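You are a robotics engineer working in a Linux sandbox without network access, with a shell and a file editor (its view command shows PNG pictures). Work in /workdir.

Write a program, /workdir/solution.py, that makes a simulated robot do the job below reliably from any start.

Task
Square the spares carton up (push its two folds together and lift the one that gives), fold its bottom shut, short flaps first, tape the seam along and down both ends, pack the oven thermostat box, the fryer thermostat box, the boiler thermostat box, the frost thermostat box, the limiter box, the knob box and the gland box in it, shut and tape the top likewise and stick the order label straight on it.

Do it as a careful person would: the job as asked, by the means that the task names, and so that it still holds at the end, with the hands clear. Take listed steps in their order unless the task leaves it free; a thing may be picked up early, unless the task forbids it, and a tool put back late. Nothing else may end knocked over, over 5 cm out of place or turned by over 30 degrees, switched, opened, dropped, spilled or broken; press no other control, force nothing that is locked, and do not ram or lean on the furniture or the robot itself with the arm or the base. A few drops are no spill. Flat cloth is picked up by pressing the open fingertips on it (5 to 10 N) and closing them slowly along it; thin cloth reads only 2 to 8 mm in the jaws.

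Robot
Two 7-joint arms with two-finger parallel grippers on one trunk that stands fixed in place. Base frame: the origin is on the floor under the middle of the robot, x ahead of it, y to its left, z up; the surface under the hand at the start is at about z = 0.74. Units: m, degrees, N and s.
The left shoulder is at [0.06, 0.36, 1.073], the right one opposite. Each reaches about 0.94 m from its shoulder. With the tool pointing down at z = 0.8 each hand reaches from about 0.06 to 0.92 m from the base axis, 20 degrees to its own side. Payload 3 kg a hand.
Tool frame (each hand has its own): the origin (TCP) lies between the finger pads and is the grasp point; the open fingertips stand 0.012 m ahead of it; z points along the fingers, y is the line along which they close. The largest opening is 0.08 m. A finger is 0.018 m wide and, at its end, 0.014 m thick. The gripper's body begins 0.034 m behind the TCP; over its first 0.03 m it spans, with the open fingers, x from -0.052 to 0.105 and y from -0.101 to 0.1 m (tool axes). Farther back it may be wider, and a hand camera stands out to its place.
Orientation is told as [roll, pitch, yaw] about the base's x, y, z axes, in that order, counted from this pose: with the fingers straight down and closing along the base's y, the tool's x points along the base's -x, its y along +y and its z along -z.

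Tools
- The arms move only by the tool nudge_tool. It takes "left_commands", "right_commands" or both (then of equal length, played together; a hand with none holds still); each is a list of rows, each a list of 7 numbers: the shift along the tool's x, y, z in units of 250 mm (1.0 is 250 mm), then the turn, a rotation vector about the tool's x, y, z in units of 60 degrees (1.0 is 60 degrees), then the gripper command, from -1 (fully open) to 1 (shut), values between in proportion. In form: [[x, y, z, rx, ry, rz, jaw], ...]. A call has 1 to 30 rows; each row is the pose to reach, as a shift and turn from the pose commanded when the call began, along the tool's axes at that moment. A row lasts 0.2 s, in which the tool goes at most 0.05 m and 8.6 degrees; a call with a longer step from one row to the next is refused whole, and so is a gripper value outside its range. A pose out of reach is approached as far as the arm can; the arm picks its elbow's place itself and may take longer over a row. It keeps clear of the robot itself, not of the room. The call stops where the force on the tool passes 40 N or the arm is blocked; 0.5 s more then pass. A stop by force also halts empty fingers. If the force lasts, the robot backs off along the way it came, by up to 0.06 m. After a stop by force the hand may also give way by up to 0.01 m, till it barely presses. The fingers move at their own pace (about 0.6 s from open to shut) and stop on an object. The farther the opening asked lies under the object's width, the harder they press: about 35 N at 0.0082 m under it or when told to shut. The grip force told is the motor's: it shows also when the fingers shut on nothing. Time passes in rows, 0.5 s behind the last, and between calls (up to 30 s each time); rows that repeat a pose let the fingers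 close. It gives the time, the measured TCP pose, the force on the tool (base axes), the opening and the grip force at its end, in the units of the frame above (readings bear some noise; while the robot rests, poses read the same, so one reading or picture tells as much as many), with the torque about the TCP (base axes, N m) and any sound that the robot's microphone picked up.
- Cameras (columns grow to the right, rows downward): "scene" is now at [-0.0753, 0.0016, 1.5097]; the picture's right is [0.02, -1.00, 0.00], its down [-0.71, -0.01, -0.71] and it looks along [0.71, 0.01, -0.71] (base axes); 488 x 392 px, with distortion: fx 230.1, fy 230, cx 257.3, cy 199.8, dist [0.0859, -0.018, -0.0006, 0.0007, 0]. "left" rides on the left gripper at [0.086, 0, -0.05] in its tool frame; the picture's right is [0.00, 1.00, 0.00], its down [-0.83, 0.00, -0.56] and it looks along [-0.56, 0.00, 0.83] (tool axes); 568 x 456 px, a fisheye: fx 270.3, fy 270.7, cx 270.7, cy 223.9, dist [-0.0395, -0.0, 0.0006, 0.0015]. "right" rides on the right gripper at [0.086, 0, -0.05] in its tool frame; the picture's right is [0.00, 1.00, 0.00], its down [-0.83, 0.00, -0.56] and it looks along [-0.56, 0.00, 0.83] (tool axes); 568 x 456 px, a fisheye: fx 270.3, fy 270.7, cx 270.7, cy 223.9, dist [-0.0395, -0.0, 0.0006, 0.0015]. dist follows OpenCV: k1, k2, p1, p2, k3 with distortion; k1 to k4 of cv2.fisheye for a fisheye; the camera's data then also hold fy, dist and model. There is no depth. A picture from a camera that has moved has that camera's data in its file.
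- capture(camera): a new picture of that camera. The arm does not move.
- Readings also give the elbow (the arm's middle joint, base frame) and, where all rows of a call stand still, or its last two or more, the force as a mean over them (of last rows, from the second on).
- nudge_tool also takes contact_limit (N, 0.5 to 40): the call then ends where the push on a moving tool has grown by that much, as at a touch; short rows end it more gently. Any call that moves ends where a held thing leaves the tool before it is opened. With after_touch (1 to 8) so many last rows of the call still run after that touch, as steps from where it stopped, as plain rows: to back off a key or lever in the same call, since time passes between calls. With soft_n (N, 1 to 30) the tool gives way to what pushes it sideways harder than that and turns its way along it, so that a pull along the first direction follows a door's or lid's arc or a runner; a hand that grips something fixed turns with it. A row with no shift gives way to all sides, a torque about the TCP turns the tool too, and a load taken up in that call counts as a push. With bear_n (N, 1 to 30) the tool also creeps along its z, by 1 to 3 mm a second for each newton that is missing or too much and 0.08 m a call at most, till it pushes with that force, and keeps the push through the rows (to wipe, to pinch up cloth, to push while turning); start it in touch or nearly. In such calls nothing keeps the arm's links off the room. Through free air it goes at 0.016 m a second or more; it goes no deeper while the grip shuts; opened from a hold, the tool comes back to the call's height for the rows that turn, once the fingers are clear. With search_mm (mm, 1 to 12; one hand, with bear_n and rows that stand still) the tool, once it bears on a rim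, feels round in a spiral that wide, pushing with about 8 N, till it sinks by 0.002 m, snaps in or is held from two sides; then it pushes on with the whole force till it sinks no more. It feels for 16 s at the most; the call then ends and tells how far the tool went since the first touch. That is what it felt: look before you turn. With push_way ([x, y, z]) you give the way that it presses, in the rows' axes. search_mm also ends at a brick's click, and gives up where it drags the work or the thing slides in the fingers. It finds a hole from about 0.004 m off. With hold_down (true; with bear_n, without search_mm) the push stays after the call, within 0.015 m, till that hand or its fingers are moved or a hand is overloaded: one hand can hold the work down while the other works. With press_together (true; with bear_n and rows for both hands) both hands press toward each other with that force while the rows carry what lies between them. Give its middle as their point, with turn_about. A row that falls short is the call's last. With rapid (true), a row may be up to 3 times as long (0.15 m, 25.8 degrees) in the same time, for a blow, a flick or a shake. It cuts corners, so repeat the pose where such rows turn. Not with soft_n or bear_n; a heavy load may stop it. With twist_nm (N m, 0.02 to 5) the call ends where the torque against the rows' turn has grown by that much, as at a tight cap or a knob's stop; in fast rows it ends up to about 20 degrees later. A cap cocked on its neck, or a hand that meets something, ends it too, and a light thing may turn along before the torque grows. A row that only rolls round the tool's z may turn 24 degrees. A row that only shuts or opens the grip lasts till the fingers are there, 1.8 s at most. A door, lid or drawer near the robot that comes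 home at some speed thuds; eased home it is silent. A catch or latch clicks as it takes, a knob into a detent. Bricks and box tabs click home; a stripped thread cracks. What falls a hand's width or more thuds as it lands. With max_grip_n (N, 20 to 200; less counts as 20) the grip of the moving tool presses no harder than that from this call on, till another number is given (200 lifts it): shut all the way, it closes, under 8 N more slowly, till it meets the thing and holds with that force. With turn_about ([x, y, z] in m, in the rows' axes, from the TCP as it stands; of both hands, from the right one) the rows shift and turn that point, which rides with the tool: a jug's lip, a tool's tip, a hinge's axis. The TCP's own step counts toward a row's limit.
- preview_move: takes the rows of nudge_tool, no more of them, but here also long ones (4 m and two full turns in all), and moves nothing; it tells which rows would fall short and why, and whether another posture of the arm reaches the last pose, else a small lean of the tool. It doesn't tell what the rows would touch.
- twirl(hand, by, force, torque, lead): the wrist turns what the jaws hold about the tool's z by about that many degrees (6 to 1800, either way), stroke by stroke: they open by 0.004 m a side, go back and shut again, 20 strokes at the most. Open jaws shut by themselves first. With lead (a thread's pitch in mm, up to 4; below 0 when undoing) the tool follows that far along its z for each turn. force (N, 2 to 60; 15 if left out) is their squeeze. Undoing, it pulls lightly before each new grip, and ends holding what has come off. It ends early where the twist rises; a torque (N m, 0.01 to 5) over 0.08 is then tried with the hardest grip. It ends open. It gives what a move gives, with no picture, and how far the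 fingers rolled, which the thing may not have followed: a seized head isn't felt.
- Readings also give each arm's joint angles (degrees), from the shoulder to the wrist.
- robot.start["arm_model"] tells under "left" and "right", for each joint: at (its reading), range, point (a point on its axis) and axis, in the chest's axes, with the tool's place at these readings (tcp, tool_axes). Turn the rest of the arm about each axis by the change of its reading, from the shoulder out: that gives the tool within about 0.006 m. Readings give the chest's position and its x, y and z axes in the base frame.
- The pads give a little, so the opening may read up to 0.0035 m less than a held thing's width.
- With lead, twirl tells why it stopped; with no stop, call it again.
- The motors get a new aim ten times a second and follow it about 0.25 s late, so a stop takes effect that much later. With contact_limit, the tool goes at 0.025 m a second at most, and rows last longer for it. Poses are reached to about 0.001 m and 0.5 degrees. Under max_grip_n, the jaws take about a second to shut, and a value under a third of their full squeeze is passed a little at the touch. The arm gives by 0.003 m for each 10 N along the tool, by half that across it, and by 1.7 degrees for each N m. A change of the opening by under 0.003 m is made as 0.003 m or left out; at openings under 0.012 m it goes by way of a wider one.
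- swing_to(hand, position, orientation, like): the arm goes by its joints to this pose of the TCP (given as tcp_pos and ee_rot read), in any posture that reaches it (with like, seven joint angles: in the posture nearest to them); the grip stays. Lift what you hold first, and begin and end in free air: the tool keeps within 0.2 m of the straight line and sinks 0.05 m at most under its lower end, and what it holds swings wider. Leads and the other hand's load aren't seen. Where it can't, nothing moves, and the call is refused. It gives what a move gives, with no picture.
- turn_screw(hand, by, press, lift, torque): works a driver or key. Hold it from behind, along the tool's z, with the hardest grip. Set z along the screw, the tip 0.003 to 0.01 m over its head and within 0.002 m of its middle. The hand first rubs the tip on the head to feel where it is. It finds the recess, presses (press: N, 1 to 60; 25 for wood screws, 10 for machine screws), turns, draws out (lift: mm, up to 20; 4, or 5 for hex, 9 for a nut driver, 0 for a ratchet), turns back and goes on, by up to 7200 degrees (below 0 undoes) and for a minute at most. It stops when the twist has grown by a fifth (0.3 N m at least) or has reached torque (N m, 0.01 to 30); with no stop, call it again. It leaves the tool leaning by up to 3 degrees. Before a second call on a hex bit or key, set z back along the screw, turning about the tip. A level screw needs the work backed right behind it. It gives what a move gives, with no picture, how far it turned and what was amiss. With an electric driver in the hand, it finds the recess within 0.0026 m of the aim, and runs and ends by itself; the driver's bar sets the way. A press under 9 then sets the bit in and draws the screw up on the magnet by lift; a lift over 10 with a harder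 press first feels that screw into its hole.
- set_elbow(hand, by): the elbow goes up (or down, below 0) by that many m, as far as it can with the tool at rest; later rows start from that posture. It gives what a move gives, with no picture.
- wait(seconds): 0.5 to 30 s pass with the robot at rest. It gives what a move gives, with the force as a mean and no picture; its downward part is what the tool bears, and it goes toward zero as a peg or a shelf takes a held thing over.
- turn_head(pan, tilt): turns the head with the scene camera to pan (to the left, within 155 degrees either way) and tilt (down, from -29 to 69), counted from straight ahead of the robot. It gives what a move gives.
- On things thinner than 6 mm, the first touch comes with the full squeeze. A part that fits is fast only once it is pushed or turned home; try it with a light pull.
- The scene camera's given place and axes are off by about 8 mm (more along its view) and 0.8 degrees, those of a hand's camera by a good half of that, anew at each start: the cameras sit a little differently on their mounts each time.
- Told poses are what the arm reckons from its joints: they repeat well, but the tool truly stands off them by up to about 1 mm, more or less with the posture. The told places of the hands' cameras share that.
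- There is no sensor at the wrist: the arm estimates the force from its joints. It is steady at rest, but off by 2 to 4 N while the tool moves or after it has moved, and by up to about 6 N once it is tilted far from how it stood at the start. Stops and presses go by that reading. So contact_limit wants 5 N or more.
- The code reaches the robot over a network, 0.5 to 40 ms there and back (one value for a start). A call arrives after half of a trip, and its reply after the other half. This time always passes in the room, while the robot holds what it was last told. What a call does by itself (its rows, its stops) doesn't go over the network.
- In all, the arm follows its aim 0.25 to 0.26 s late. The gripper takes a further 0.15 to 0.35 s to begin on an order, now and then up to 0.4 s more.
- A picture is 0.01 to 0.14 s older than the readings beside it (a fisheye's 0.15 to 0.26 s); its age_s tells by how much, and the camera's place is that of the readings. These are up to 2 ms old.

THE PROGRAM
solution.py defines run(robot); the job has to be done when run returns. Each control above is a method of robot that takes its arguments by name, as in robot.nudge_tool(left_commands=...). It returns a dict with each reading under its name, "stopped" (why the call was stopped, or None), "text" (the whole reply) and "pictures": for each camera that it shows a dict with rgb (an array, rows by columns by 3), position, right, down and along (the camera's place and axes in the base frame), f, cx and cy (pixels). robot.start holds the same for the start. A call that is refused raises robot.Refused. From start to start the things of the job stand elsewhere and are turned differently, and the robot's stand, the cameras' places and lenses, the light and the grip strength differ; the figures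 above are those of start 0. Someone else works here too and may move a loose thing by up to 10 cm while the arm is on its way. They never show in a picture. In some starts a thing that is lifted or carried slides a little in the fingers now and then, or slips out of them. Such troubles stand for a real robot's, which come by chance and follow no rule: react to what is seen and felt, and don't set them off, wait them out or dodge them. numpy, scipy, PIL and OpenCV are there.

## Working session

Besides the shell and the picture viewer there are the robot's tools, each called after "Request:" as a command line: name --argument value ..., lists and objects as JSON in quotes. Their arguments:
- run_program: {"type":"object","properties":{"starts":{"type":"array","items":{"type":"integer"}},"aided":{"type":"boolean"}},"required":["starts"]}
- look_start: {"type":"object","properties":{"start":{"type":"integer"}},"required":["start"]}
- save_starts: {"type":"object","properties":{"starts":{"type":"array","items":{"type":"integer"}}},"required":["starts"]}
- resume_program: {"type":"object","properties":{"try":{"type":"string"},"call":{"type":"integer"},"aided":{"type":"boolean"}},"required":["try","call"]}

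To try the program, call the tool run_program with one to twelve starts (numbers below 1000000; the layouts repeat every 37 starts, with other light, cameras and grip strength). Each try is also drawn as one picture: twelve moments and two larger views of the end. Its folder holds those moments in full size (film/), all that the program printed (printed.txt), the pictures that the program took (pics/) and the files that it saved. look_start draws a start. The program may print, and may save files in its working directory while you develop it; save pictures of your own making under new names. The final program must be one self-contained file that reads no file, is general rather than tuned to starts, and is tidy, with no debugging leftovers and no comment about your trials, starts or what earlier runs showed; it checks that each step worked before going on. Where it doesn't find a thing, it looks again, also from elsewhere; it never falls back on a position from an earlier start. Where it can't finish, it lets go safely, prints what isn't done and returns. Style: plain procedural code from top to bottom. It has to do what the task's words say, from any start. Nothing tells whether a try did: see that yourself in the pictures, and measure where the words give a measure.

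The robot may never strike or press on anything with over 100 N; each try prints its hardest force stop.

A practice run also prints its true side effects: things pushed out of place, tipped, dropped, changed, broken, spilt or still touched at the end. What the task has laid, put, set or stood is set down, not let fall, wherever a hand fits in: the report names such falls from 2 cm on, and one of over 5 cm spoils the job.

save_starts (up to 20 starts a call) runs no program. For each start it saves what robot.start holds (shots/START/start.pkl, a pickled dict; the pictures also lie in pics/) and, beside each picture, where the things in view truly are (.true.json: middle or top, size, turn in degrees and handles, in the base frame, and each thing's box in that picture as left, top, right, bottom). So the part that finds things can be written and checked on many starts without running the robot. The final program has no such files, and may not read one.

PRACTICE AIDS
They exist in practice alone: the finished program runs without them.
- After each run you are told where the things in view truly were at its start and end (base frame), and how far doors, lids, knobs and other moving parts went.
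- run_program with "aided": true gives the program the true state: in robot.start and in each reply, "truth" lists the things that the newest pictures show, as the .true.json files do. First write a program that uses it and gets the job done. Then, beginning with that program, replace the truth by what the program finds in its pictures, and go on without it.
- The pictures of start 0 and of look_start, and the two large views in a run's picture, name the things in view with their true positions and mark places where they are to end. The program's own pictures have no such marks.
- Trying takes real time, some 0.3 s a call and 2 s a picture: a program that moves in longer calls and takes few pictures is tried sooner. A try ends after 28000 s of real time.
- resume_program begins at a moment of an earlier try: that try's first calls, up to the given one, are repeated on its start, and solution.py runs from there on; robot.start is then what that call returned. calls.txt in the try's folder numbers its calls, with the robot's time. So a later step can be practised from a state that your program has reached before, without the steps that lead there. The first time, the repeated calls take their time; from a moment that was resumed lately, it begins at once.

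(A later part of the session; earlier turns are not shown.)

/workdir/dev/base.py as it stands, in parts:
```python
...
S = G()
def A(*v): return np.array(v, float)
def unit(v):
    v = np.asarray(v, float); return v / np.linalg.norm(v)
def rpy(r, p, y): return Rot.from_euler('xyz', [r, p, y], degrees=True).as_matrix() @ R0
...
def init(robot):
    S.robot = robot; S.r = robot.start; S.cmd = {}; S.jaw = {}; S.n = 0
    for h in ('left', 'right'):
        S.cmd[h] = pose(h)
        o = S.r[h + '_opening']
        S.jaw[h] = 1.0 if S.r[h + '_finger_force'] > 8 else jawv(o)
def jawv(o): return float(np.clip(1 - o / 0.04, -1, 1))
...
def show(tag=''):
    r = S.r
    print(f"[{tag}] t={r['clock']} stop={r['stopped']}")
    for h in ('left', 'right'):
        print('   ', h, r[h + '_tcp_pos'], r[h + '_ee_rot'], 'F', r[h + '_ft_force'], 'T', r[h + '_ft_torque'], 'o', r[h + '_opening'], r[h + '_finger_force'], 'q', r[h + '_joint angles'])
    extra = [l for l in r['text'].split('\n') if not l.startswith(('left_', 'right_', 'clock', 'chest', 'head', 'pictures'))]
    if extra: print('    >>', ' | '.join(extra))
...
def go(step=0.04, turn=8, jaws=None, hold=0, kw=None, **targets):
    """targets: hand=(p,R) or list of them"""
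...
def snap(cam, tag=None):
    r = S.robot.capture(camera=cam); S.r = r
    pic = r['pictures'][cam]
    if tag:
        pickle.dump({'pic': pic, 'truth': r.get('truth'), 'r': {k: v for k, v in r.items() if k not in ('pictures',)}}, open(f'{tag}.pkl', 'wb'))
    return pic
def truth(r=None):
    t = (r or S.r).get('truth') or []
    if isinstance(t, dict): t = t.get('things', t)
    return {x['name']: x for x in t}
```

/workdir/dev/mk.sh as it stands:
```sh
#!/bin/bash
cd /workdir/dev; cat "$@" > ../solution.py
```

```bash
cd /workdir/runs/004_start5; ls . pics film; head -c 600 printed.txt; grep -n refused printed.txt; cat calls.txt
cat > /workdir/dev/mont.py <<'EOF'
import sys,cv2,numpy as np
# mont.py out scale cols files... ; file may be path:x0,y0,x1,y1
out,sc,cols=sys.argv[1],float(sys.argv[2]),int(sys.argv[3])
ims=[]
for f in sys.argv[4:]:
    crop=None;flip=False
    if f.endswith('!'): flip=True; f=f[:-1]
    if ':' in f: f,c=f.split(':'); crop=list(map(int,c.split(',')))
    im=cv2.imread(f)
    if crop: im=im[crop[1]:crop[3],crop[0]:crop[2]]
    if flip: im=im[::-1,::-1].copy()
    im=cv2.resize(im,None,fx=sc,fy=sc,interpolation=cv2.INTER_CUBIC if sc>1 else cv2.INTER_AREA)
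    cv2.putText(im,f.split('/')[-1][:-4],(3,14),0,0.45,(0,255,255),1)
    ims.append(im)
H=max(i.shape[0] for i in ims);W=max(i.shape[1] for i in ims)
ims=[cv2.copyMakeBorder(i,0,H-i.shape[0],0,W-i.shape[1],cv2.BORDER_CONSTANT) for i in ims]
while len(ims)%cols: ims.append(np.zeros_like(ims[0]))
cv2.imwrite('/workdir/view/'+out+'.png',np.vstack([np.hstack(ims[i:i+cols]) for i in range(0,len(ims),cols)]))
EOF
```

```text
.:
calls.txt
film
film.png
gun0.pkl
gun2.pkl
gun3.pkl
lab0.pkl
lab1.pkl
lab2.pkl
pics
printed.txt
sheet0.pkl
sheet2.pkl
solution.py

film:
00_0s.png
01_0s.png
02_7s.png
03_7s.png
04_7s.png
05_15s.png
06_15s.png
07_20s.png
08_20s.png
09_20s.png
10_24s.png
11_24s.png

pics:
000_left.json
000_left.png
000_right.json
000_right.png
000_scene.json
000_scene.png
002_right.json
002_right.png
005_right.json
005_right.png
008_right.json
008_right.png
011_right.json
011_right.png
014_right.json
014_right.png
016_right.json
016_right.png
019_right.json
019_right.png
021_right.json
021_right.png
/workdir/runs/004_start5 ['.link', 'solution.py', 'printed.txt', 'pics']
[{'name': 'spares carton', 'centre': [0.635, 0.07, 0.742], 'size': [0.24, 0.101, 0.004], 'yaw': -90.0, 'tilt': 0, 'foot_top_z': [0.74, 0.743]}, {'name': 'oven thermostat box', 'centre': [0.53, 0.245, 0.76], 'size': [0.052, 0.074, 0.04], 'yaw': -113.0, 'tilt': 0, 'foot_top_z': [0.74, 0.78]}, {'name': 'spares carton inside', 'top': [0.59, 0.07, 0.828], 'size': [0.228, 0.158], 'yaw': -90.0}, {'name': 'fryer thermostat box', 'centre': [0.645, 0.265, 0.76], 'size': [0.052, 0.074, 0.04], 'yaw': -93.0, 'tilt': 0, 'foot_top_z': [6:sheet1 refused it found no way there; nothing moved
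13:gun1 refused it found no way there; nothing moved
1 2.7 s swing_to
2 2.8 s capture
3 4.2 s swing_to
4 4.2 s capture
5 6.6 s swing_to
6 6.6 s capture
7 9.5 s swing_to
8 9.6 s capture
9 14.7 s swing_to
10 14.7 s capture
11 17.3 s swing_to
12 17.3 s capture
13 20.1 s swing_to
14 20.1 s capture
15 24.1 s swing_to
16 24.1 s capture
```

```bash
cd /workdir/runs/004_start5/pics; python3 /workdir/dev/mont.py a 1.7 2 002_right.png! 005_right.png!; python3 /workdir/dev/mont.py b 1.1 3 008_right.png! 011_right.png! 014_right.png! 016_right.png! 019_right.png! 021_right.png!
```

```text
(no output)
```

View /workdir/view/a.png

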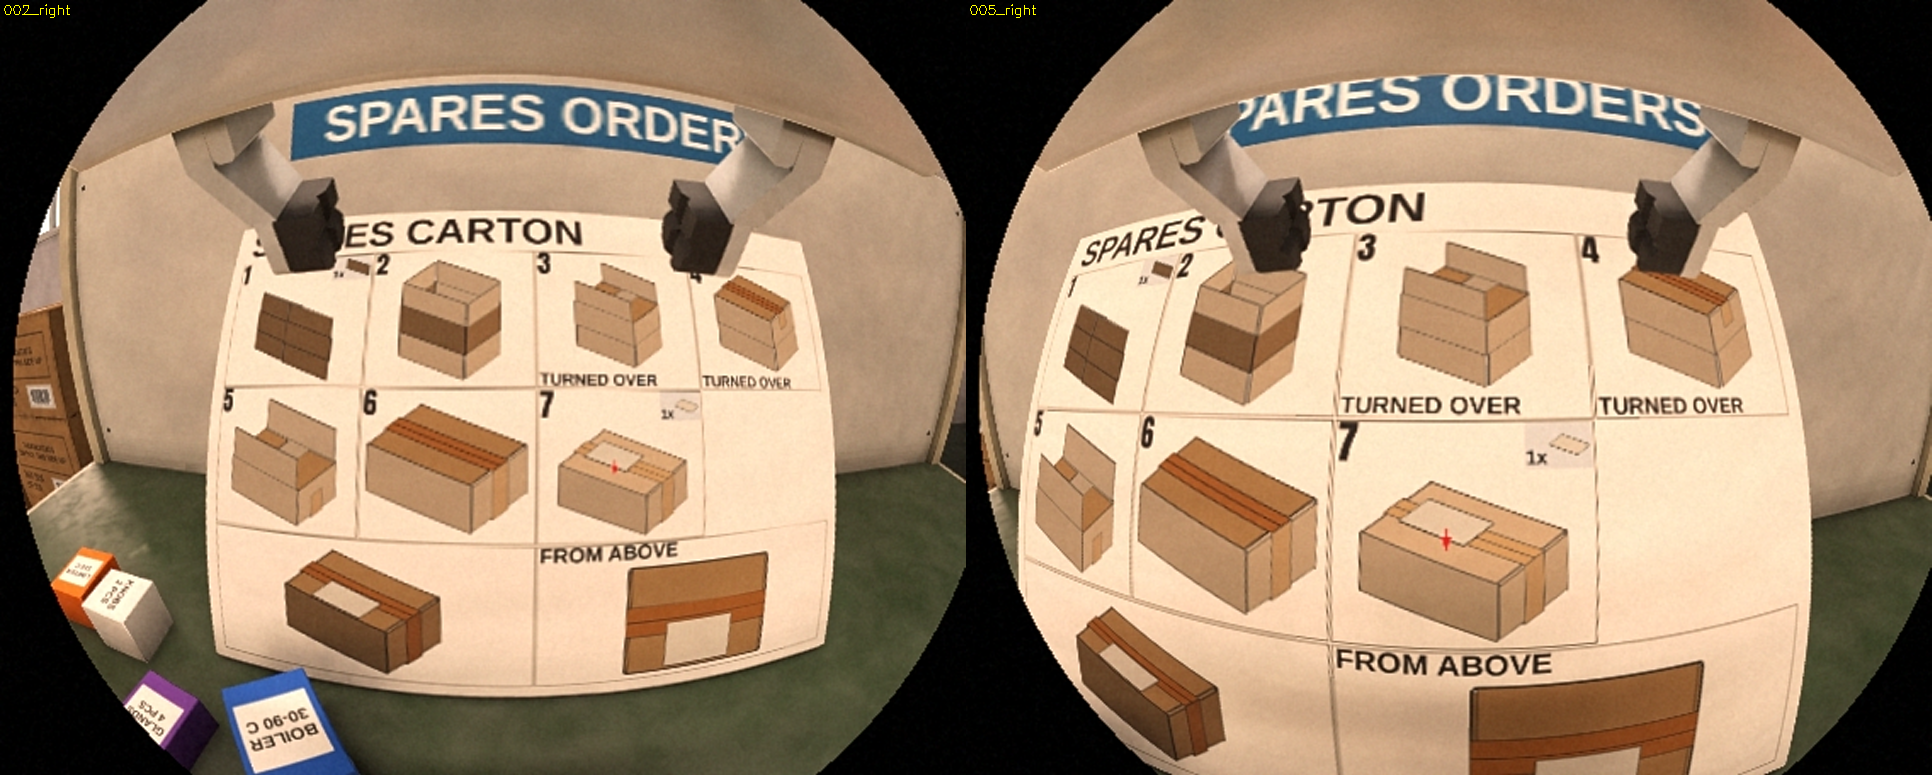

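View /workdir/view/b.png

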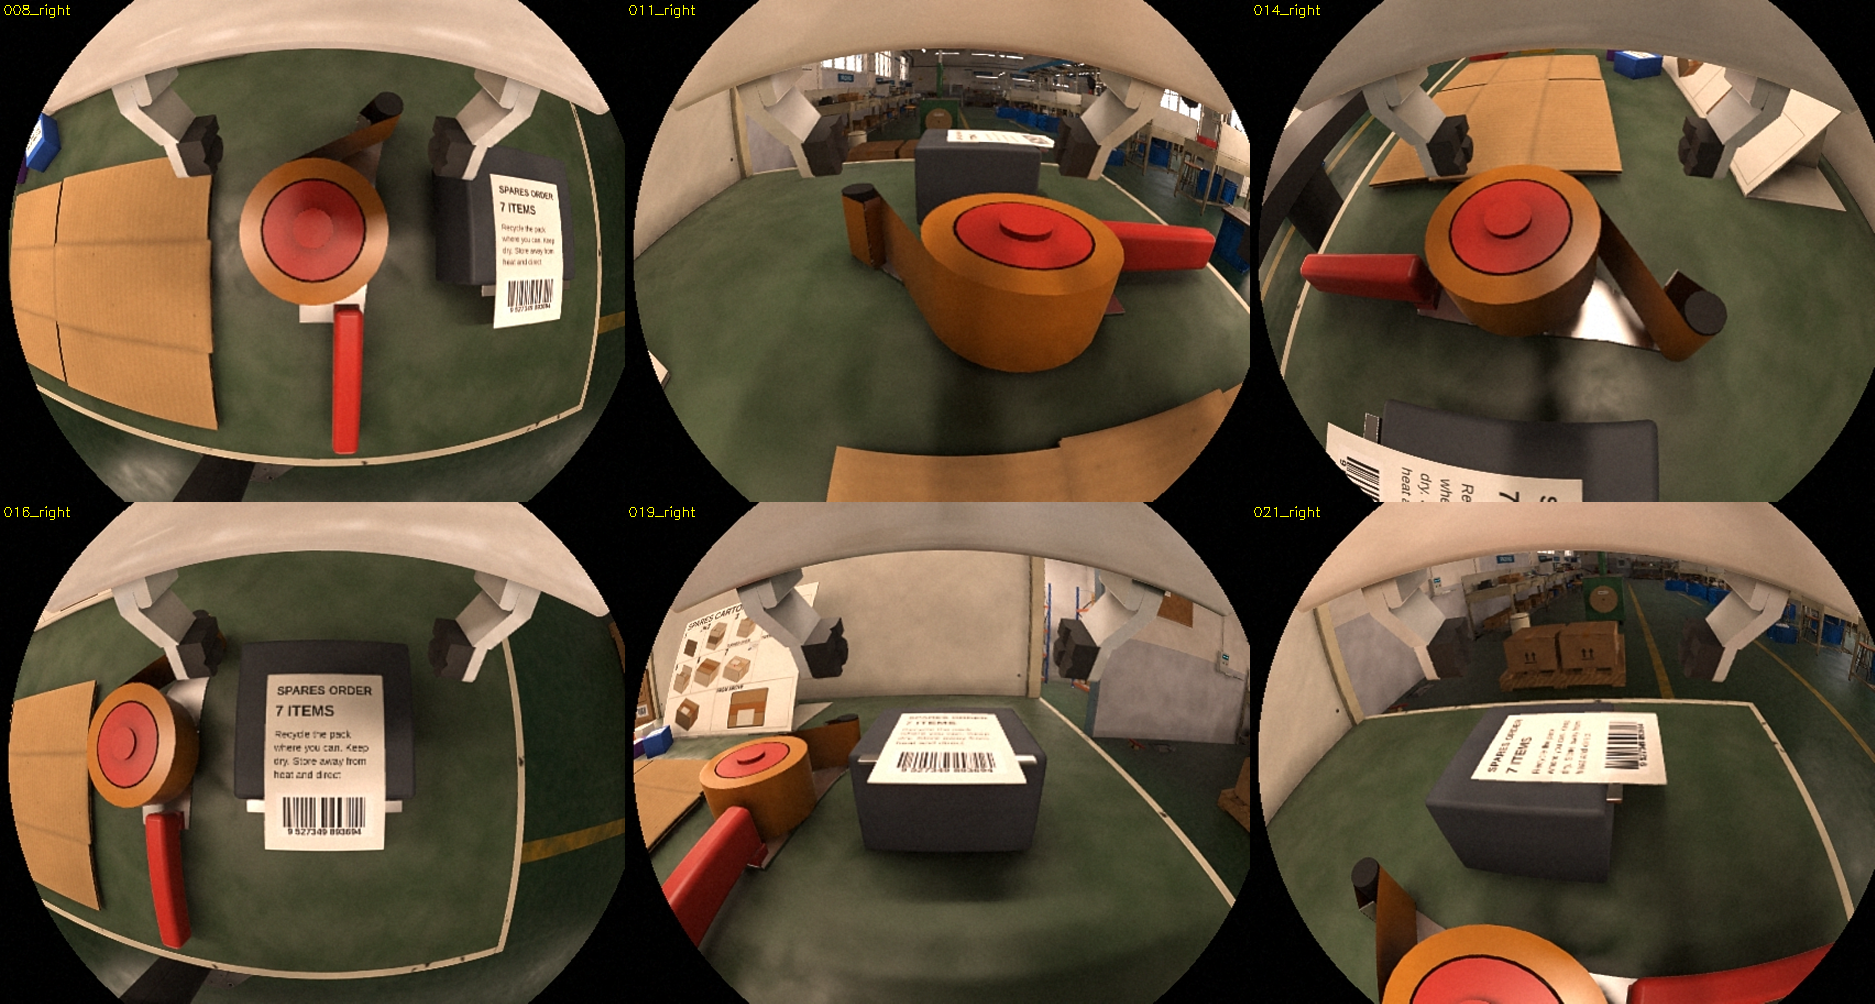

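View /workdir/runs/004_start5/film.png

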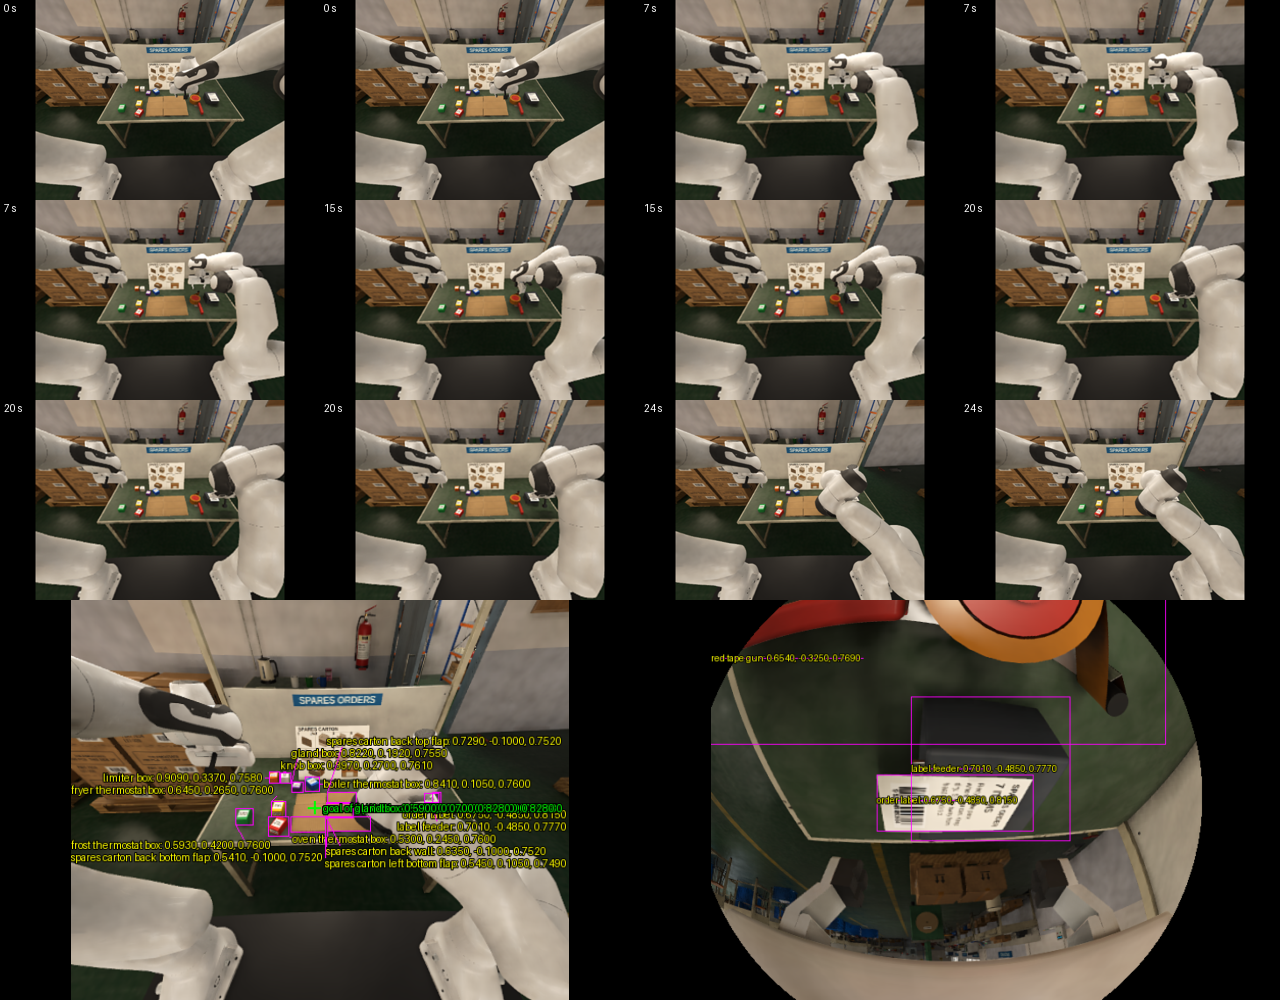

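```bash
cd /workdir/runs/004_start5/pics; python3 /workdir/dev/mont.py a 4 3 008_right.png:180,260,340,420! 011_right.png:240,170,400,330! 014_right.png:110,100,270,260! 016_right.png:400,80,560,240! 002_right.png:110,40,270,200! 005_right.png:130,60,290,220!
```

```text
(no output)
```

View /workdir/view/a.png

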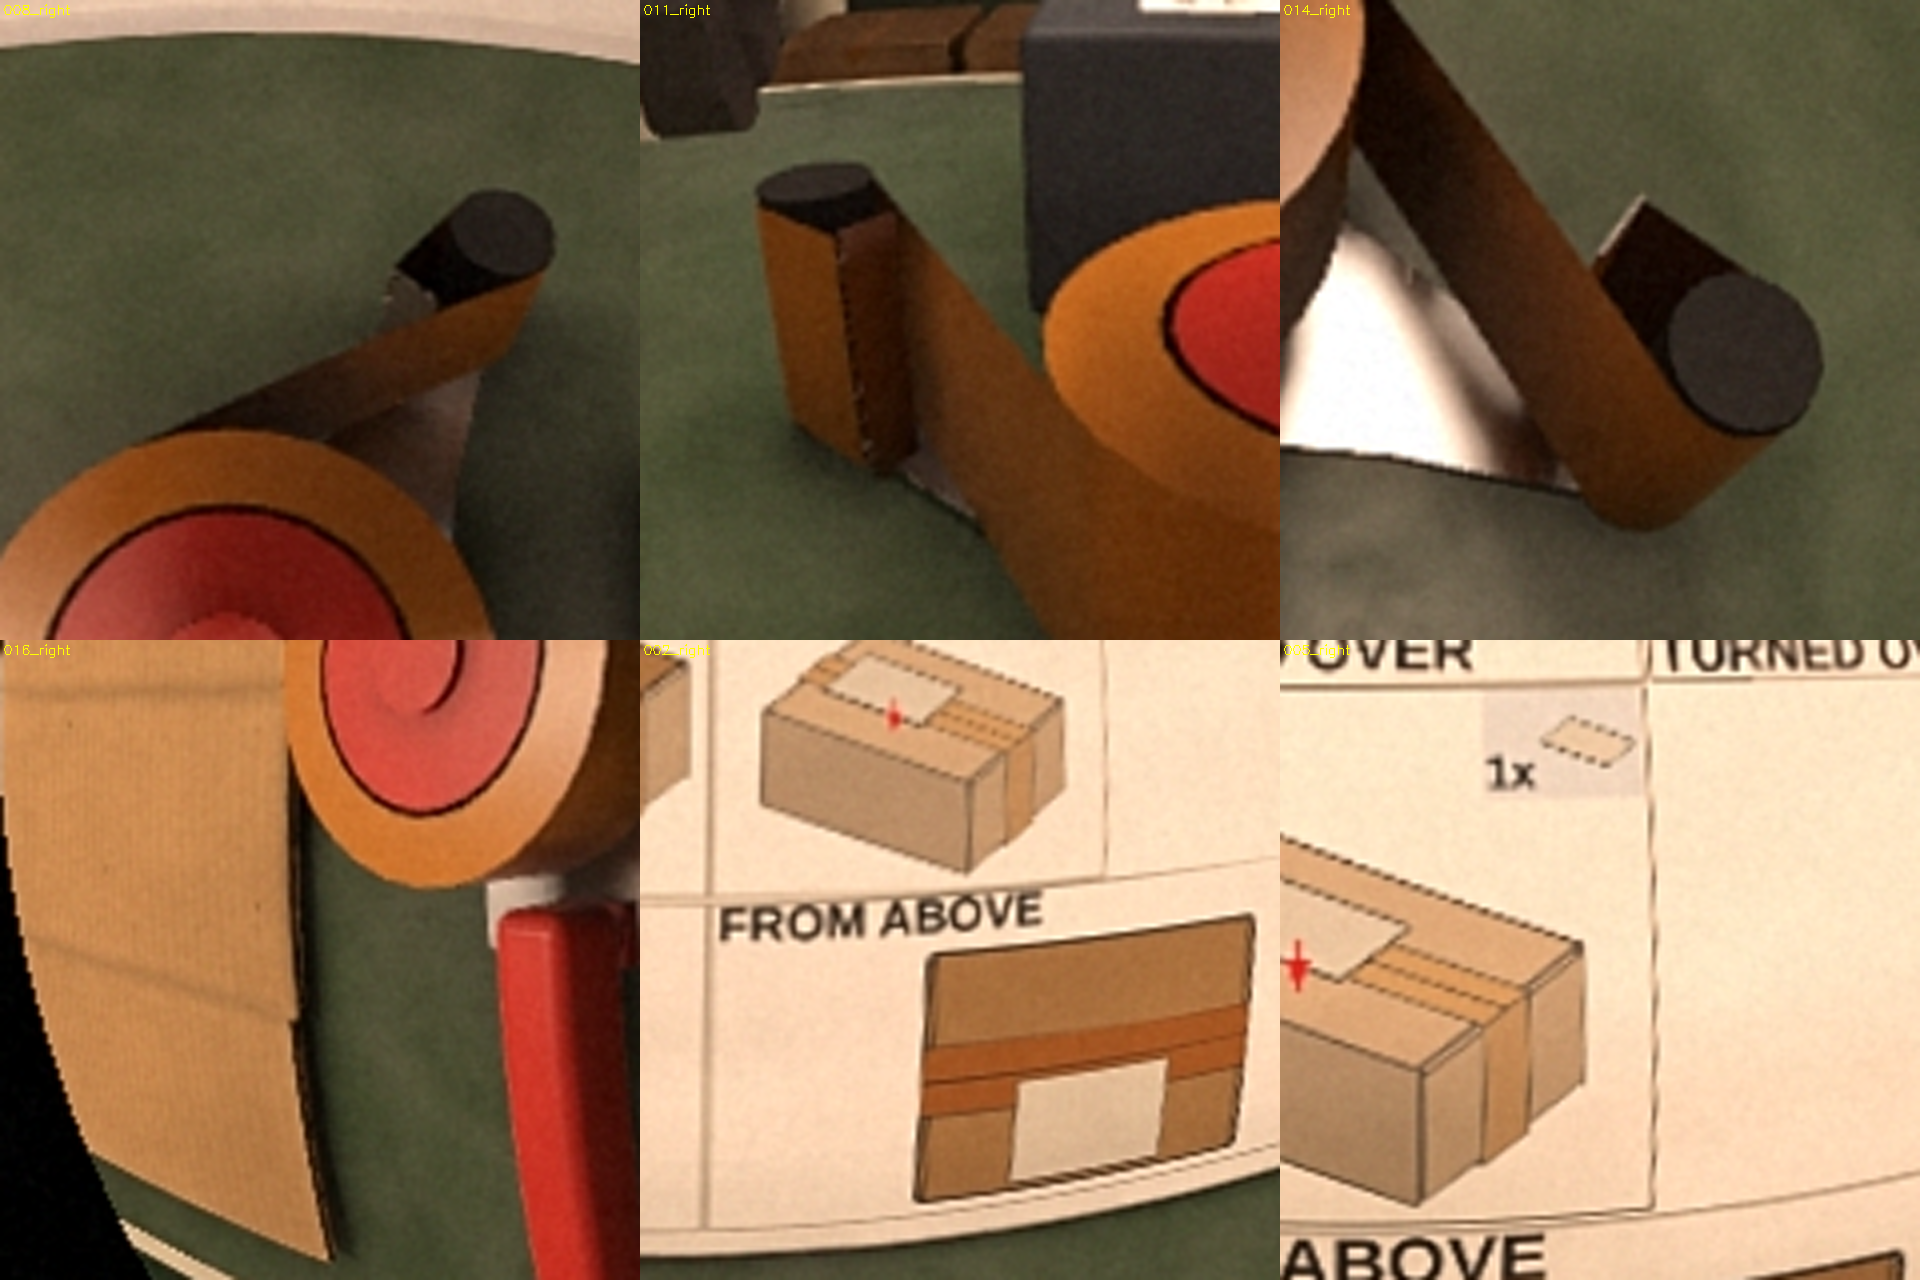

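```bash
cd /workdir/dev && cat > kin.py <<'EOF'
import numpy as np, pickle
from scipy.spatial.transform import Rotation as Rot
from base import *
st=pickle.load(open('/workdir/shots/5/start.pkl','rb'))
AM=st['arm_model']; CH=np.array(st['chest position'])
def rodr(a,t):
    K=np.array([[0,-a[2],a[1]],[a[2],0,-a[0]],[-a[1],a[0],0]]); return np.eye(3)+np.sin(t)*K+(1-np.cos(t))*K@K
def fk(h,q):
    m=AM[h]; R=np.eye(3); t=np.zeros(3); pts=[];axs=[]
    for i in range(7):
        a=unit(m['axis'][i]); p=np.array(m['point'][i])
        pts.append(R@p+t+CH); axs.append(R@a)
        Ri=rodr(a,np.radians(q[i]-m['at'][i])); t=R@(p-Ri@p)+t; R=R@Ri
    return R@np.array(m['tcp'])+t+CH, R@np.array(m['tool_axes']).T, np.array(pts), np.array(axs)
def ik(h,p,R,q0,it=100,margin=3):
    q=np.array(q0,float); rg=np.array(AM[h]['range'])
    for k in range(it):
        P,Q,pts,axs=fk(h,q)
        e=np.r_[p-P,0.3*Rot.from_matrix(R@Q.T).as_rotvec()]
        if np.linalg.norm(e)<3e-4: return q,True
        J=np.vstack([np.cross(axs,P-pts).T,0.3*axs.T])
        dq=J.T@np.linalg.solve(J@J.T+1e-4*np.eye(6),e)
        dq*=min(1,0.3/np.abs(dq).max())
        q=np.clip(q+np.degrees(dq),rg[:,0]+margin,rg[:,1]-margin)
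    return q,False
if __name__=='__main__':
    for h in AM:
        print(np.round(fk(h,[0,0,0,90,0,90,0])[0],3)); print(np.round(fk(h,[0,0,0,90,0,90,0])[1],2));print(np.round(fk(h,[0,0,0,90,0,90,0])[2],3));print(np.round(fk(h,[0,0,0,90,0,90,0])[3],2))
    print(fk('right',[66.2, 56.4, -72.8, 119.6, 55.0, 43.2, 47.7])[0])
EOF
python3 kin.py
cat > e2.py <<'EOF'

def tr(r=None):
    T = truth(r)
    out = []
    for n, t in T.items():
        if n.startswith('spares carton') and 'now' in t: out.append(f"{n[14:]}={t['now']}")
        elif n in ('spares carton', 'spares carton inside', 'red tape gun'): out.append(f"{n}={t.get('centre', t.get('top'))} yaw {t.get('yaw')} tilt {t.get('tilt')}")
    print('    truth:', '; '.join(out), ' wall', round(time.time() - S.t0, 1))
def run(robot):
    init(robot); S.t0 = time.time()
    RL = rpy(0, 0, -90); RR = rpy(0, 0, 90)
    go(left=(A(0.635, 0.208, 0.86), RL), right=(A(0.635, -0.24, 0.86), RR), jaws={'left': jawv(0.06), 'right': jawv(0.06)}); show('above'); tr()
    print(S.r['pictures'].keys()); tr()
    go(left=(A(0.635, 0.208, 0.7535), RL), right=(A(0.635, -0.24, 0.7535), RR), step=0.02); show('down'); tr()
    snap('scene'); tr(); snap('left'); snap('right'); tr()
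    go(left=(A(0.635, 0.2, 0.7535), RL), right=(A(0.635, -0.23, 0.7535), RR), step=0.004); show('touch'); tr()
    for th in (8, 15, 25, 40):
        c, s = np.cos(np.radians(th)), np.sin(np.radians(th))
        go(left=(A(0.635, 0.197, 0.7535), RL), right=(A(0.635, -0.05 - 0.17 * c - 0.009, 0.7535 + 0.17 * s - 0.008), RR), step=0.004); show(f'th{th}')
        snap('scene'); tr(); snap('left'); tr()
EOF
./mk.sh base.py e2.py
```

```text
[0.615 0.36  1.265]
[[-1.  0.  0.]
 [ 0.  1. -0.]
 [-0. -0. -1.]]
[[0.06  0.36  1.073]
 [0.06  0.36  1.073]
 [0.06  0.36  1.389]
 [0.143 0.36  1.389]
 [0.527 0.36  1.472]
 [0.527 0.36  1.472]
 [0.615 0.36  1.365]]
[[ 0.  0. -1.]
 [ 0.  1.  0.]
 [ 0. -0. -1.]
 [ 0.  1. -0.]
 [-1.  0. -0.]
 [ 0.  1. -0.]
 [-0.  0.  1.]]
[ 0.615 -0.36   1.265]
[[-1. -0. -0.]
 [-0.  1. -0.]
 [ 0. -0. -1.]]
[[ 0.06  -0.36   1.073]
 [ 0.06  -0.36   1.073]
 [ 0.06  -0.36   1.389]
 [ 0.143 -0.36   1.389]
 [ 0.527 -0.36   1.472]
 [ 0.527 -0.36   1.472]
 [ 0.615 -0.36   1.365]]
[[ 0.  0.  1.]
 [ 0.  1.  0.]
 [ 0. -0.  1.]
 [ 0.  1. -0.]
 [ 1.  0. -0.]
 [-0.  1. -0.]
 [-0. -0. -1.]]
[ 0.65667276 -0.42554967  0.90055341]
```

Request:
run_program --starts '[5]' --aided true

```text
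start 5: the program ran to its end; ended at 14 s after 18 calls; force stops 0; side effects: none; picture: runs/005_start5/film.png
truly, at the start (base frame, m): spares carton middle [0.635, 0.07, 0.742], turned -90.0 degrees; oven thermostat box middle [0.53, 0.245, 0.76], turned -113.0 degrees; spares carton inside top [0.59, 0.07, 0.828], turned -90.0 degrees; fryer thermostat box middle [0.645, 0.265, 0.76], turned -93.0 degrees; boiler thermostat box middle [0.841, 0.105, 0.76], turned 126.0 degrees; frost thermostat box middle [0.593, 0.42, 0.76], turned 90.0 degrees; limiter box middle [0.909, 0.337, 0.758], turned 97.0 degrees; knob box middle [0.897, 0.27, 0.761], turned -177.0 degrees; gland box middle [0.822, 0.192, 0.755], turned 82.0 degrees; order label middle [0.675, -0.485, 0.815], turned -90.0 degrees; spares carton back bottom flap middle [0.541, -0.1, 0.752], turned to 0.0 degrees (shut 90.0, open 0.0); spares carton back wall middle [0.635, -0.1, 0.752], turned to 178.0 degrees (shut 90.0, open 0.0); spares carton front bottom flap middle [0.541, 0.07, 0.742], turned to 0.0 degrees (shut 90.0, open 0.0); spares carton back top flap middle [0.729, -0.1, 0.752], turned to 0.0 degrees (shut 90.0, open 0.0); red tape gun middle [0.654, -0.325, 0.769], turned 0.0 degrees; spares carton left bottom flap middle [0.545, 0.105, 0.749], turned to 0.0 degrees (shut 90.0, open 0.0)
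truly, at the end (base frame, m): spares carton middle [0.635, 0.067, 0.742], turned -90.0 degrees; oven thermostat box middle [0.53, 0.245, 0.76], turned -113.0 degrees; spares carton inside top [0.591, 0.067, 0.828], turned -90.0 degrees; fryer thermostat box middle [0.645, 0.265, 0.76], turned -93.0 degrees; boiler thermostat box middle [0.841, 0.105, 0.76], turned 126.0 degrees; frost thermostat box middle [0.593, 0.42, 0.76], turned 90.0 degrees; gland box middle [0.822, 0.192, 0.755], turned 82.0 degrees; order label middle [0.675, -0.485, 0.815], turned -90.0 degrees; spares carton left wall middle [0.635, 0.102, 0.749], turned to 2.0 degrees (shut 90.0, open 0.0); spares carton right wall middle [0.636, -0.138, 0.745], turned to 2.0 degrees (shut 90.0, open 0.0); spares carton left bottom flap middle [0.545, 0.102, 0.749], turned to -0.4 degrees (shut 90.0, open 0.0); spares carton left top flap middle [0.725, 0.102, 0.749], turned to -0.4 degrees (shut 90.0, open 0.0); spares carton back wall middle [0.636, -0.103, 0.752], turned to 178.0 degrees (shut 90.0, open 0.0); spares carton right bottom flap middle [0.546, -0.138, 0.745], turned to -0.0 degrees (shut 90.0, open 0.0); spares carton right top flap middle [0.726, -0.138, 0.745], turned to -0.0 degrees (shut 90.0, open 0.0); spares carton front bottom flap middle [0.541, 0.067, 0.742], turned to 0.5 degrees (shut 90.0, open 0.0)
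truly, parts that move: spares carton back bottom flap turns from 90 (shut) to 0 (open) degrees: 0 at the start, 0 to 0.2 on the way, 0.2 at the end; spares carton back wall turns from 90 (shut) to 0 (open) degrees: 178 at the start, 178 to 178 on the way, 178 at the end; spares carton front bottom flap turns from 90 (shut) to 0 (open) degrees: 0 at the start, 0 to 0.5 on the way, 0.5 at the end; spares carton back top flap turns from 90 (shut) to 0 (open) degrees: 0 at the start, 0 to 0.2 on the way, 0.2 at the end; spares carton left bottom flap turns from 90 (shut) to 0 (open) degrees: 0 at the start, -0.4 to 0 on the way, -0.4 at the end; spares carton left wall turns from 90 (shut) to 0 (open) degrees: 2 at the start, 2 to 2 on the way, 2 at the end; spares carton left top flap turns from 90 (shut) to 0 (open) degrees: 0 at the start, -0.4 to 0 on the way, -0.4 at the end; spares carton front top flap turns from 90 (shut) to 0 (open) degrees: 0 at the start, 0 to 0.5 on the way, 0.5 at the end
0.0; left top flap=0.0; back wall=178.0; right bottom flap=-0.0; front bottom flap=0.0; front top flap=0.0  wall 18.4
    truth: spares carton inside=[0.591, 0.076, 0.836] yaw -90.0 tilt None; left wall=2.0; right wall=2.0; red tape gun=[0.654, -0.325, 0.769] yaw 0.0 tilt 0; left bottom flap=0.0; left top flap=0.0; back wall=178.0; right bottom flap=-0.0; front bottom flap=0.0; front top flap=0.0  wall 19.5
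[th25] t=11.4 stop=None
    left [0.635, 0.1968, 0.7537] [0.1, -0.1, -90.0] F [-1.9, -1.1, 0.6] T [0.21, -0.14, -0.06] o 0.0599 0.0 q [7.3, 39.4, 7.9, 114.1, -10.8, 27.0, -66.9]
    right [0.6354, -0.2134, 0.8166] [0.2, -0.1, 90.1] F [1.2, -0.2, -0.7] T [-0.03, 0.05, 0.06] o 0.0599 0.1 q [9.7, 30.5, 4.5, 117.2, -4.0, 32.6, -73.2]
    >> left joints allow a turn about the tool's z of: [170.0, -230.0] | right joints allow a turn about the tool's z of: [230.0, -170.0]
    truth: spares carton inside=[0.591, 0.067, 0.828] yaw -90.0 tilt None; left wall=2.0; right wall=2.0; red tape gun=[0.654, -0.325, 0.769] yaw 0.0 tilt 0; back wall=178.0; left top flap=-0.4; left bottom flap=-0.4; right bottom flap=-0.0; back bottom flap=0.2; back top flap=0.2  wall 23.7
    truth: spares carton inside=[0.591, 0.067, 0.828] yaw -90.0 tilt None; left wall=2.0; right wall=2.0; red tape gun=[0.654, -0.325, 0.769] yaw 0.0 tilt 0; back wall=178.0; left bottom flap=-0.4; left top flap=-0.4; right bottom flap=-0.0; back bottom flap=0.2; back top flap=0.2  wall 24.7
[th40] t=14.3 stop=None
    left [0.635, 0.197, 0.7538] [0.1, -0.1, -90.0] F [-1.8, -1.1, 0.7] T [0.21, -0.11, -0.06] o 0.0599 0.1 q [7.3, 39.4, 7.9, 114.1, -10.9, 27.0, -66.9]
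    right [0.6346, -0.1897, 0.8546] [0.1, -0.1, 90.1] F [-0.1, 0.0, -1.0] T [0.03, -0.15, -0.16] o 0.0599 0.0 q [11.1, 26.6, 5.4, 116.5, -3.8, 37.2, -71.1]
    >> left joints allow a turn about the tool's z of: [170.0, -230.0] | right joints allow a turn about the tool's z of: [230.0, -170.0]
    truth: spares carton inside=[0.591, 0.067, 0.828] yaw -90.0 tilt None; left wall=2.0; right wall=2.0; left bottom flap=-0.4; left top flap=-0.4; back wall=178.0; right bottom flap=-0.0; front bottom flap=0.5; front top flap=0.5; back bottom flap=0.2  wall 28.1
    truth: spares carton=[0.635, 0.067, 0.742] yaw -90.0 tilt 0; spares carton inside=[0.591, 0.067, 0.828] yaw -90.0 tilt None; left wall=2.0; right wall=2.0; left bottom flap=-0.4; left top flap=-0.4; back wall=178.0; right bottom flap=-0.0; front bottom flap=0.5; front top flap=0.5  wall 29.0
```

```bash
cd /workdir/runs/005_start5; cat > /workdir/dev/pr.sh <<'EOF'
#!/bin/bash
d=$(ls -d /workdir/runs/*/ | sort | tail -1); [ -n "$1" ] && d=$(ls -d /workdir/runs/$1*/)
sed -e 's/left joints allow a turn[^|]*| right joints allow a turn[^]]*\]//' -e 's/spares carton //g' $d/printed.txt | grep -v '^ *>> *$'
EOF
chmod +x /workdir/dev/pr.sh; /workdir/dev/pr.sh | cut -c1-200 | head -50; ls pics | grep png
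```

```text
[above] t=3.1 stop=None
    left [0.6349, 0.2077, 0.8602] [0.1, -0.1, -90.2] F [-2.4, -0.4, -1.0] T [0.18, -0.28, -0.06] o 0.0599 0.2 q [4.5, 25.6, 10.4, 117.7, -7.3, 37.2, -70.5]
    right [0.6352, -0.24, 0.8597] [0.2, -0.1, 90.2] F [-0.2, -0.9, 0.1] T [0.27, -0.07, 0.02] o 0.0599 0.1 q [5.9, 24.5, 5.8, 119.1, -3.8, 36.7, -75.9]
    truth: spares carton=[0.635, 0.07, 0.742] yaw -90.0 tilt 0; inside=[0.59, 0.07, 0.828] yaw -90.0 tilt None; red tape gun=[0.654, -0.325, 0.769] yaw 0.0 tilt 0; left wall=2.0; left bottom flap=0.0;
dict_keys([])
    truth: spares carton=[0.635, 0.07, 0.742] yaw -90.0 tilt 0; inside=[0.59, 0.07, 0.828] yaw -90.0 tilt None; red tape gun=[0.654, -0.325, 0.769] yaw 0.0 tilt 0; left wall=2.0; left bottom flap=0.0;
[down] t=4.9 stop=None
    left [0.6351, 0.2079, 0.7541] [0.1, -0.1, -90.0] F [-1.2, -1.5, 0.2] T [0.28, -0.12, -0.15] o 0.0599 0.1 q [6.4, 39.1, 7.8, 114.8, -10.8, 26.7, -67.9]
    right [0.6348, -0.2402, 0.7536] [0.2, -0.1, 90.1] F [1.0, -0.6, -0.3] T [0.13, -0.03, 0.08] o 0.0599 0.0 q [6.8, 38.1, 4.5, 116.4, -6.1, 25.9, -74.2]
    truth: spares carton=[0.635, 0.07, 0.742] yaw -90.0 tilt 0; inside=[0.59, 0.07, 0.828] yaw -90.0 tilt None; red tape gun=[0.654, -0.325, 0.769] yaw 0.0 tilt 0; left wall=2.0; left top flap=0.0; le
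    truth: spares carton=[0.635, 0.07, 0.742] yaw -90.0 tilt 0; inside=[0.59, 0.07, 0.828] yaw -90.0 tilt None; red tape gun=[0.654, -0.325, 0.769] yaw 0.0 tilt 0; left wall=2.0; left top flap=0.0; le
    truth: inside=[0.59, 0.07, 0.828] yaw -90.0 tilt None; red tape gun=[0.654, -0.325, 0.769] yaw 0.0 tilt 0; left wall=2.0; right wall=2.0; left top flap=0.0; left bottom flap=0.0; right bottom flap
[touch] t=6.1 stop=None
    left [0.635, 0.2, 0.7539] [0.1, -0.1, -90.1] F [-2.0, 0.7, -0.5] T [0.0, -0.03, -0.1] o 0.0599 0.0 q [7.1, 39.3, 7.9, 114.3, -10.8, 26.9, -67.2]
    right [0.635, -0.2297, 0.7535] [0.2, -0.1, 90.2] F [-0.2, -0.7, 1.0] T [0.14, -0.12, -0.08] o 0.0599 0.1 q [7.7, 38.4, 4.6, 115.9, -6.2, 26.2, -73.2]
    truth: inside=[0.59, 0.07, 0.828] yaw -90.0 tilt None; left wall=2.0; right wall=2.0; red tape gun=[0.654, -0.325, 0.769] yaw 0.0 tilt 0; back wall=178.0; left bottom flap=0.0; right bottom flap=-
[th8] t=7.4 stop=None
    left [0.6348, 0.1984, 0.7538] [0.1, 0.0, -90.0] F [-1.5, 3.6, -0.4] T [0.09, 0.07, -0.17] o 0.0599 0.0 q [7.3, 39.4, 7.8, 114.2, -10.9, 27.1, -67.0]
    right [0.6344, -0.2292, 0.7688] [0.2, 0.0, 90.0] F [0.7, -2.8, -1.2] T [0.04, 0.12, -0.28] o 0.0599 0.2 q [7.6, 36.2, 4.9, 116.6, -6.1, 27.6, -73.1]
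    truth: inside=[0.59, 0.07, 0.83] yaw -90.0 tilt None; left wall=2.0; right wall=2.0; red tape gun=[0.654, -0.325, 0.769] yaw 0.0 tilt 0; back wall=178.0; left bottom flap=0.0; left top flap=0.0; r
    truth: inside=[0.59, 0.07, 0.83] yaw -90.0 tilt None; left wall=2.0; right wall=2.0; red tape gun=[0.654, -0.325, 0.769] yaw 0.0 tilt 0; back wall=178.0; left bottom flap=0.0; left top flap=0.0; r
[th15] t=9.2 stop=None
    left [0.6353, 0.2, 0.7537] [0.1, 0.1, -89.9] F [-1.8, 6.9, 0.4] T [0.11, -0.03, -0.17] o 0.0599 0.1 q [7.3, 39.3, 7.7, 114.2, -10.9, 27.0, -66.9]
    right [0.6352, -0.2263, 0.7892] [0.2, 0.2, 90.1] F [0.4, -6.3, -0.1] T [-0.14, 0.06, -0.16] o 0.0599 0.2 q [7.6, 33.7, 5.2, 117.0, -6.0, 29.8, -72.9]
    truth: inside=[0.591, 0.076, 0.836] yaw -90.0 tilt None; left wall=2.0; right wall=2.0; red tape gun=[0.654, -0.325, 0.769] yaw 0.0 tilt 0; left bottom flap=0.0; left top flap=0.0; back wall=178.0
    truth: inside=[0.591, 0.076, 0.836] yaw -90.0 tilt None; left wall=2.0; right wall=2.0; red tape gun=[0.654, -0.325, 0.769] yaw 0.0 tilt 0; left bottom flap=0.0; left top flap=0.0; back wall=178.0
[th25] t=11.4 stop=None
    left [0.635, 0.1968, 0.7537] [0.1, -0.1, -90.0] F [-1.9, -1.1, 0.6] T [0.21, -0.14, -0.06] o 0.0599 0.0 q [7.3, 39.4, 7.9, 114.1, -10.8, 27.0, -66.9]
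    right [0.6354, -0.2134, 0.8166] [0.2, -0.1, 90.1] F [1.2, -0.2, -0.7] T [-0.03, 0.05, 0.06] o 0.0599 0.1 q [9.7, 30.5, 4.5, 117.2, -4.0, 32.6, -73.2]
    truth: inside=[0.591, 0.067, 0.828] yaw -90.0 tilt None; left wall=2.0; right wall=2.0; red tape gun=[0.654, -0.325, 0.769] yaw 0.0 tilt 0; back wall=178.0; left top flap=-0.4; left bottom flap=-0
    truth: inside=[0.591, 0.067, 0.828] yaw -90.0 tilt None; left wall=2.0; right wall=2.0; red tape gun=[0.654, -0.325, 0.769] yaw 0.0 tilt 0; back wall=178.0; left bottom flap=-0.4; left top flap=-0
[th40] t=14.3 stop=None
    left [0.635, 0.197, 0.7538] [0.1, -0.1, -90.0] F [-1.8, -1.1, 0.7] T [0.21, -0.11, -0.06] o 0.0599 0.1 q [7.3, 39.4, 7.9, 114.1, -10.9, 27.0, -66.9]
    right [0.6346, -0.1897, 0.8546] [0.1, -0.1, 90.1] F [-0.1, 0.0, -1.0] T [0.03, -0.15, -0.16] o 0.0599 0.0 q [11.1, 26.6, 5.4, 116.5, -3.8, 37.2, -71.1]
    truth: inside=[0.591, 0.067, 0.828] yaw -90.0 tilt None; left wall=2.0; right wall=2.0; left bottom flap=-0.4; left top flap=-0.4; back wall=178.0; right bottom flap=-0.0; front bottom flap=0.5; f
    truth: spares carton=[0.635, 0.067, 0.742] yaw -90.0 tilt 0; inside=[0.591, 0.067, 0.828] yaw -90.0 tilt None; left wall=2.0; right wall=2.0; left bottom flap=-0.4; left top flap=-0.4; back wall=1
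000_left.png
000_right.png
000_scene.png
003_scene.png
004_left.png
005_right.png
008_scene.png
009_left.png
011_scene.png
012_left.png
014_scene.png
015_left.png
017_scene.png
018_left.png
```

```bash
cd /workdir/runs/005_start5/pics; python3 /workdir/dev/mont.py a 1.1 3 004_left.png! 005_right.png! 009_left.png! 012_left.png! 011_scene.png 018_left.png!
```

```text
(no output)
```

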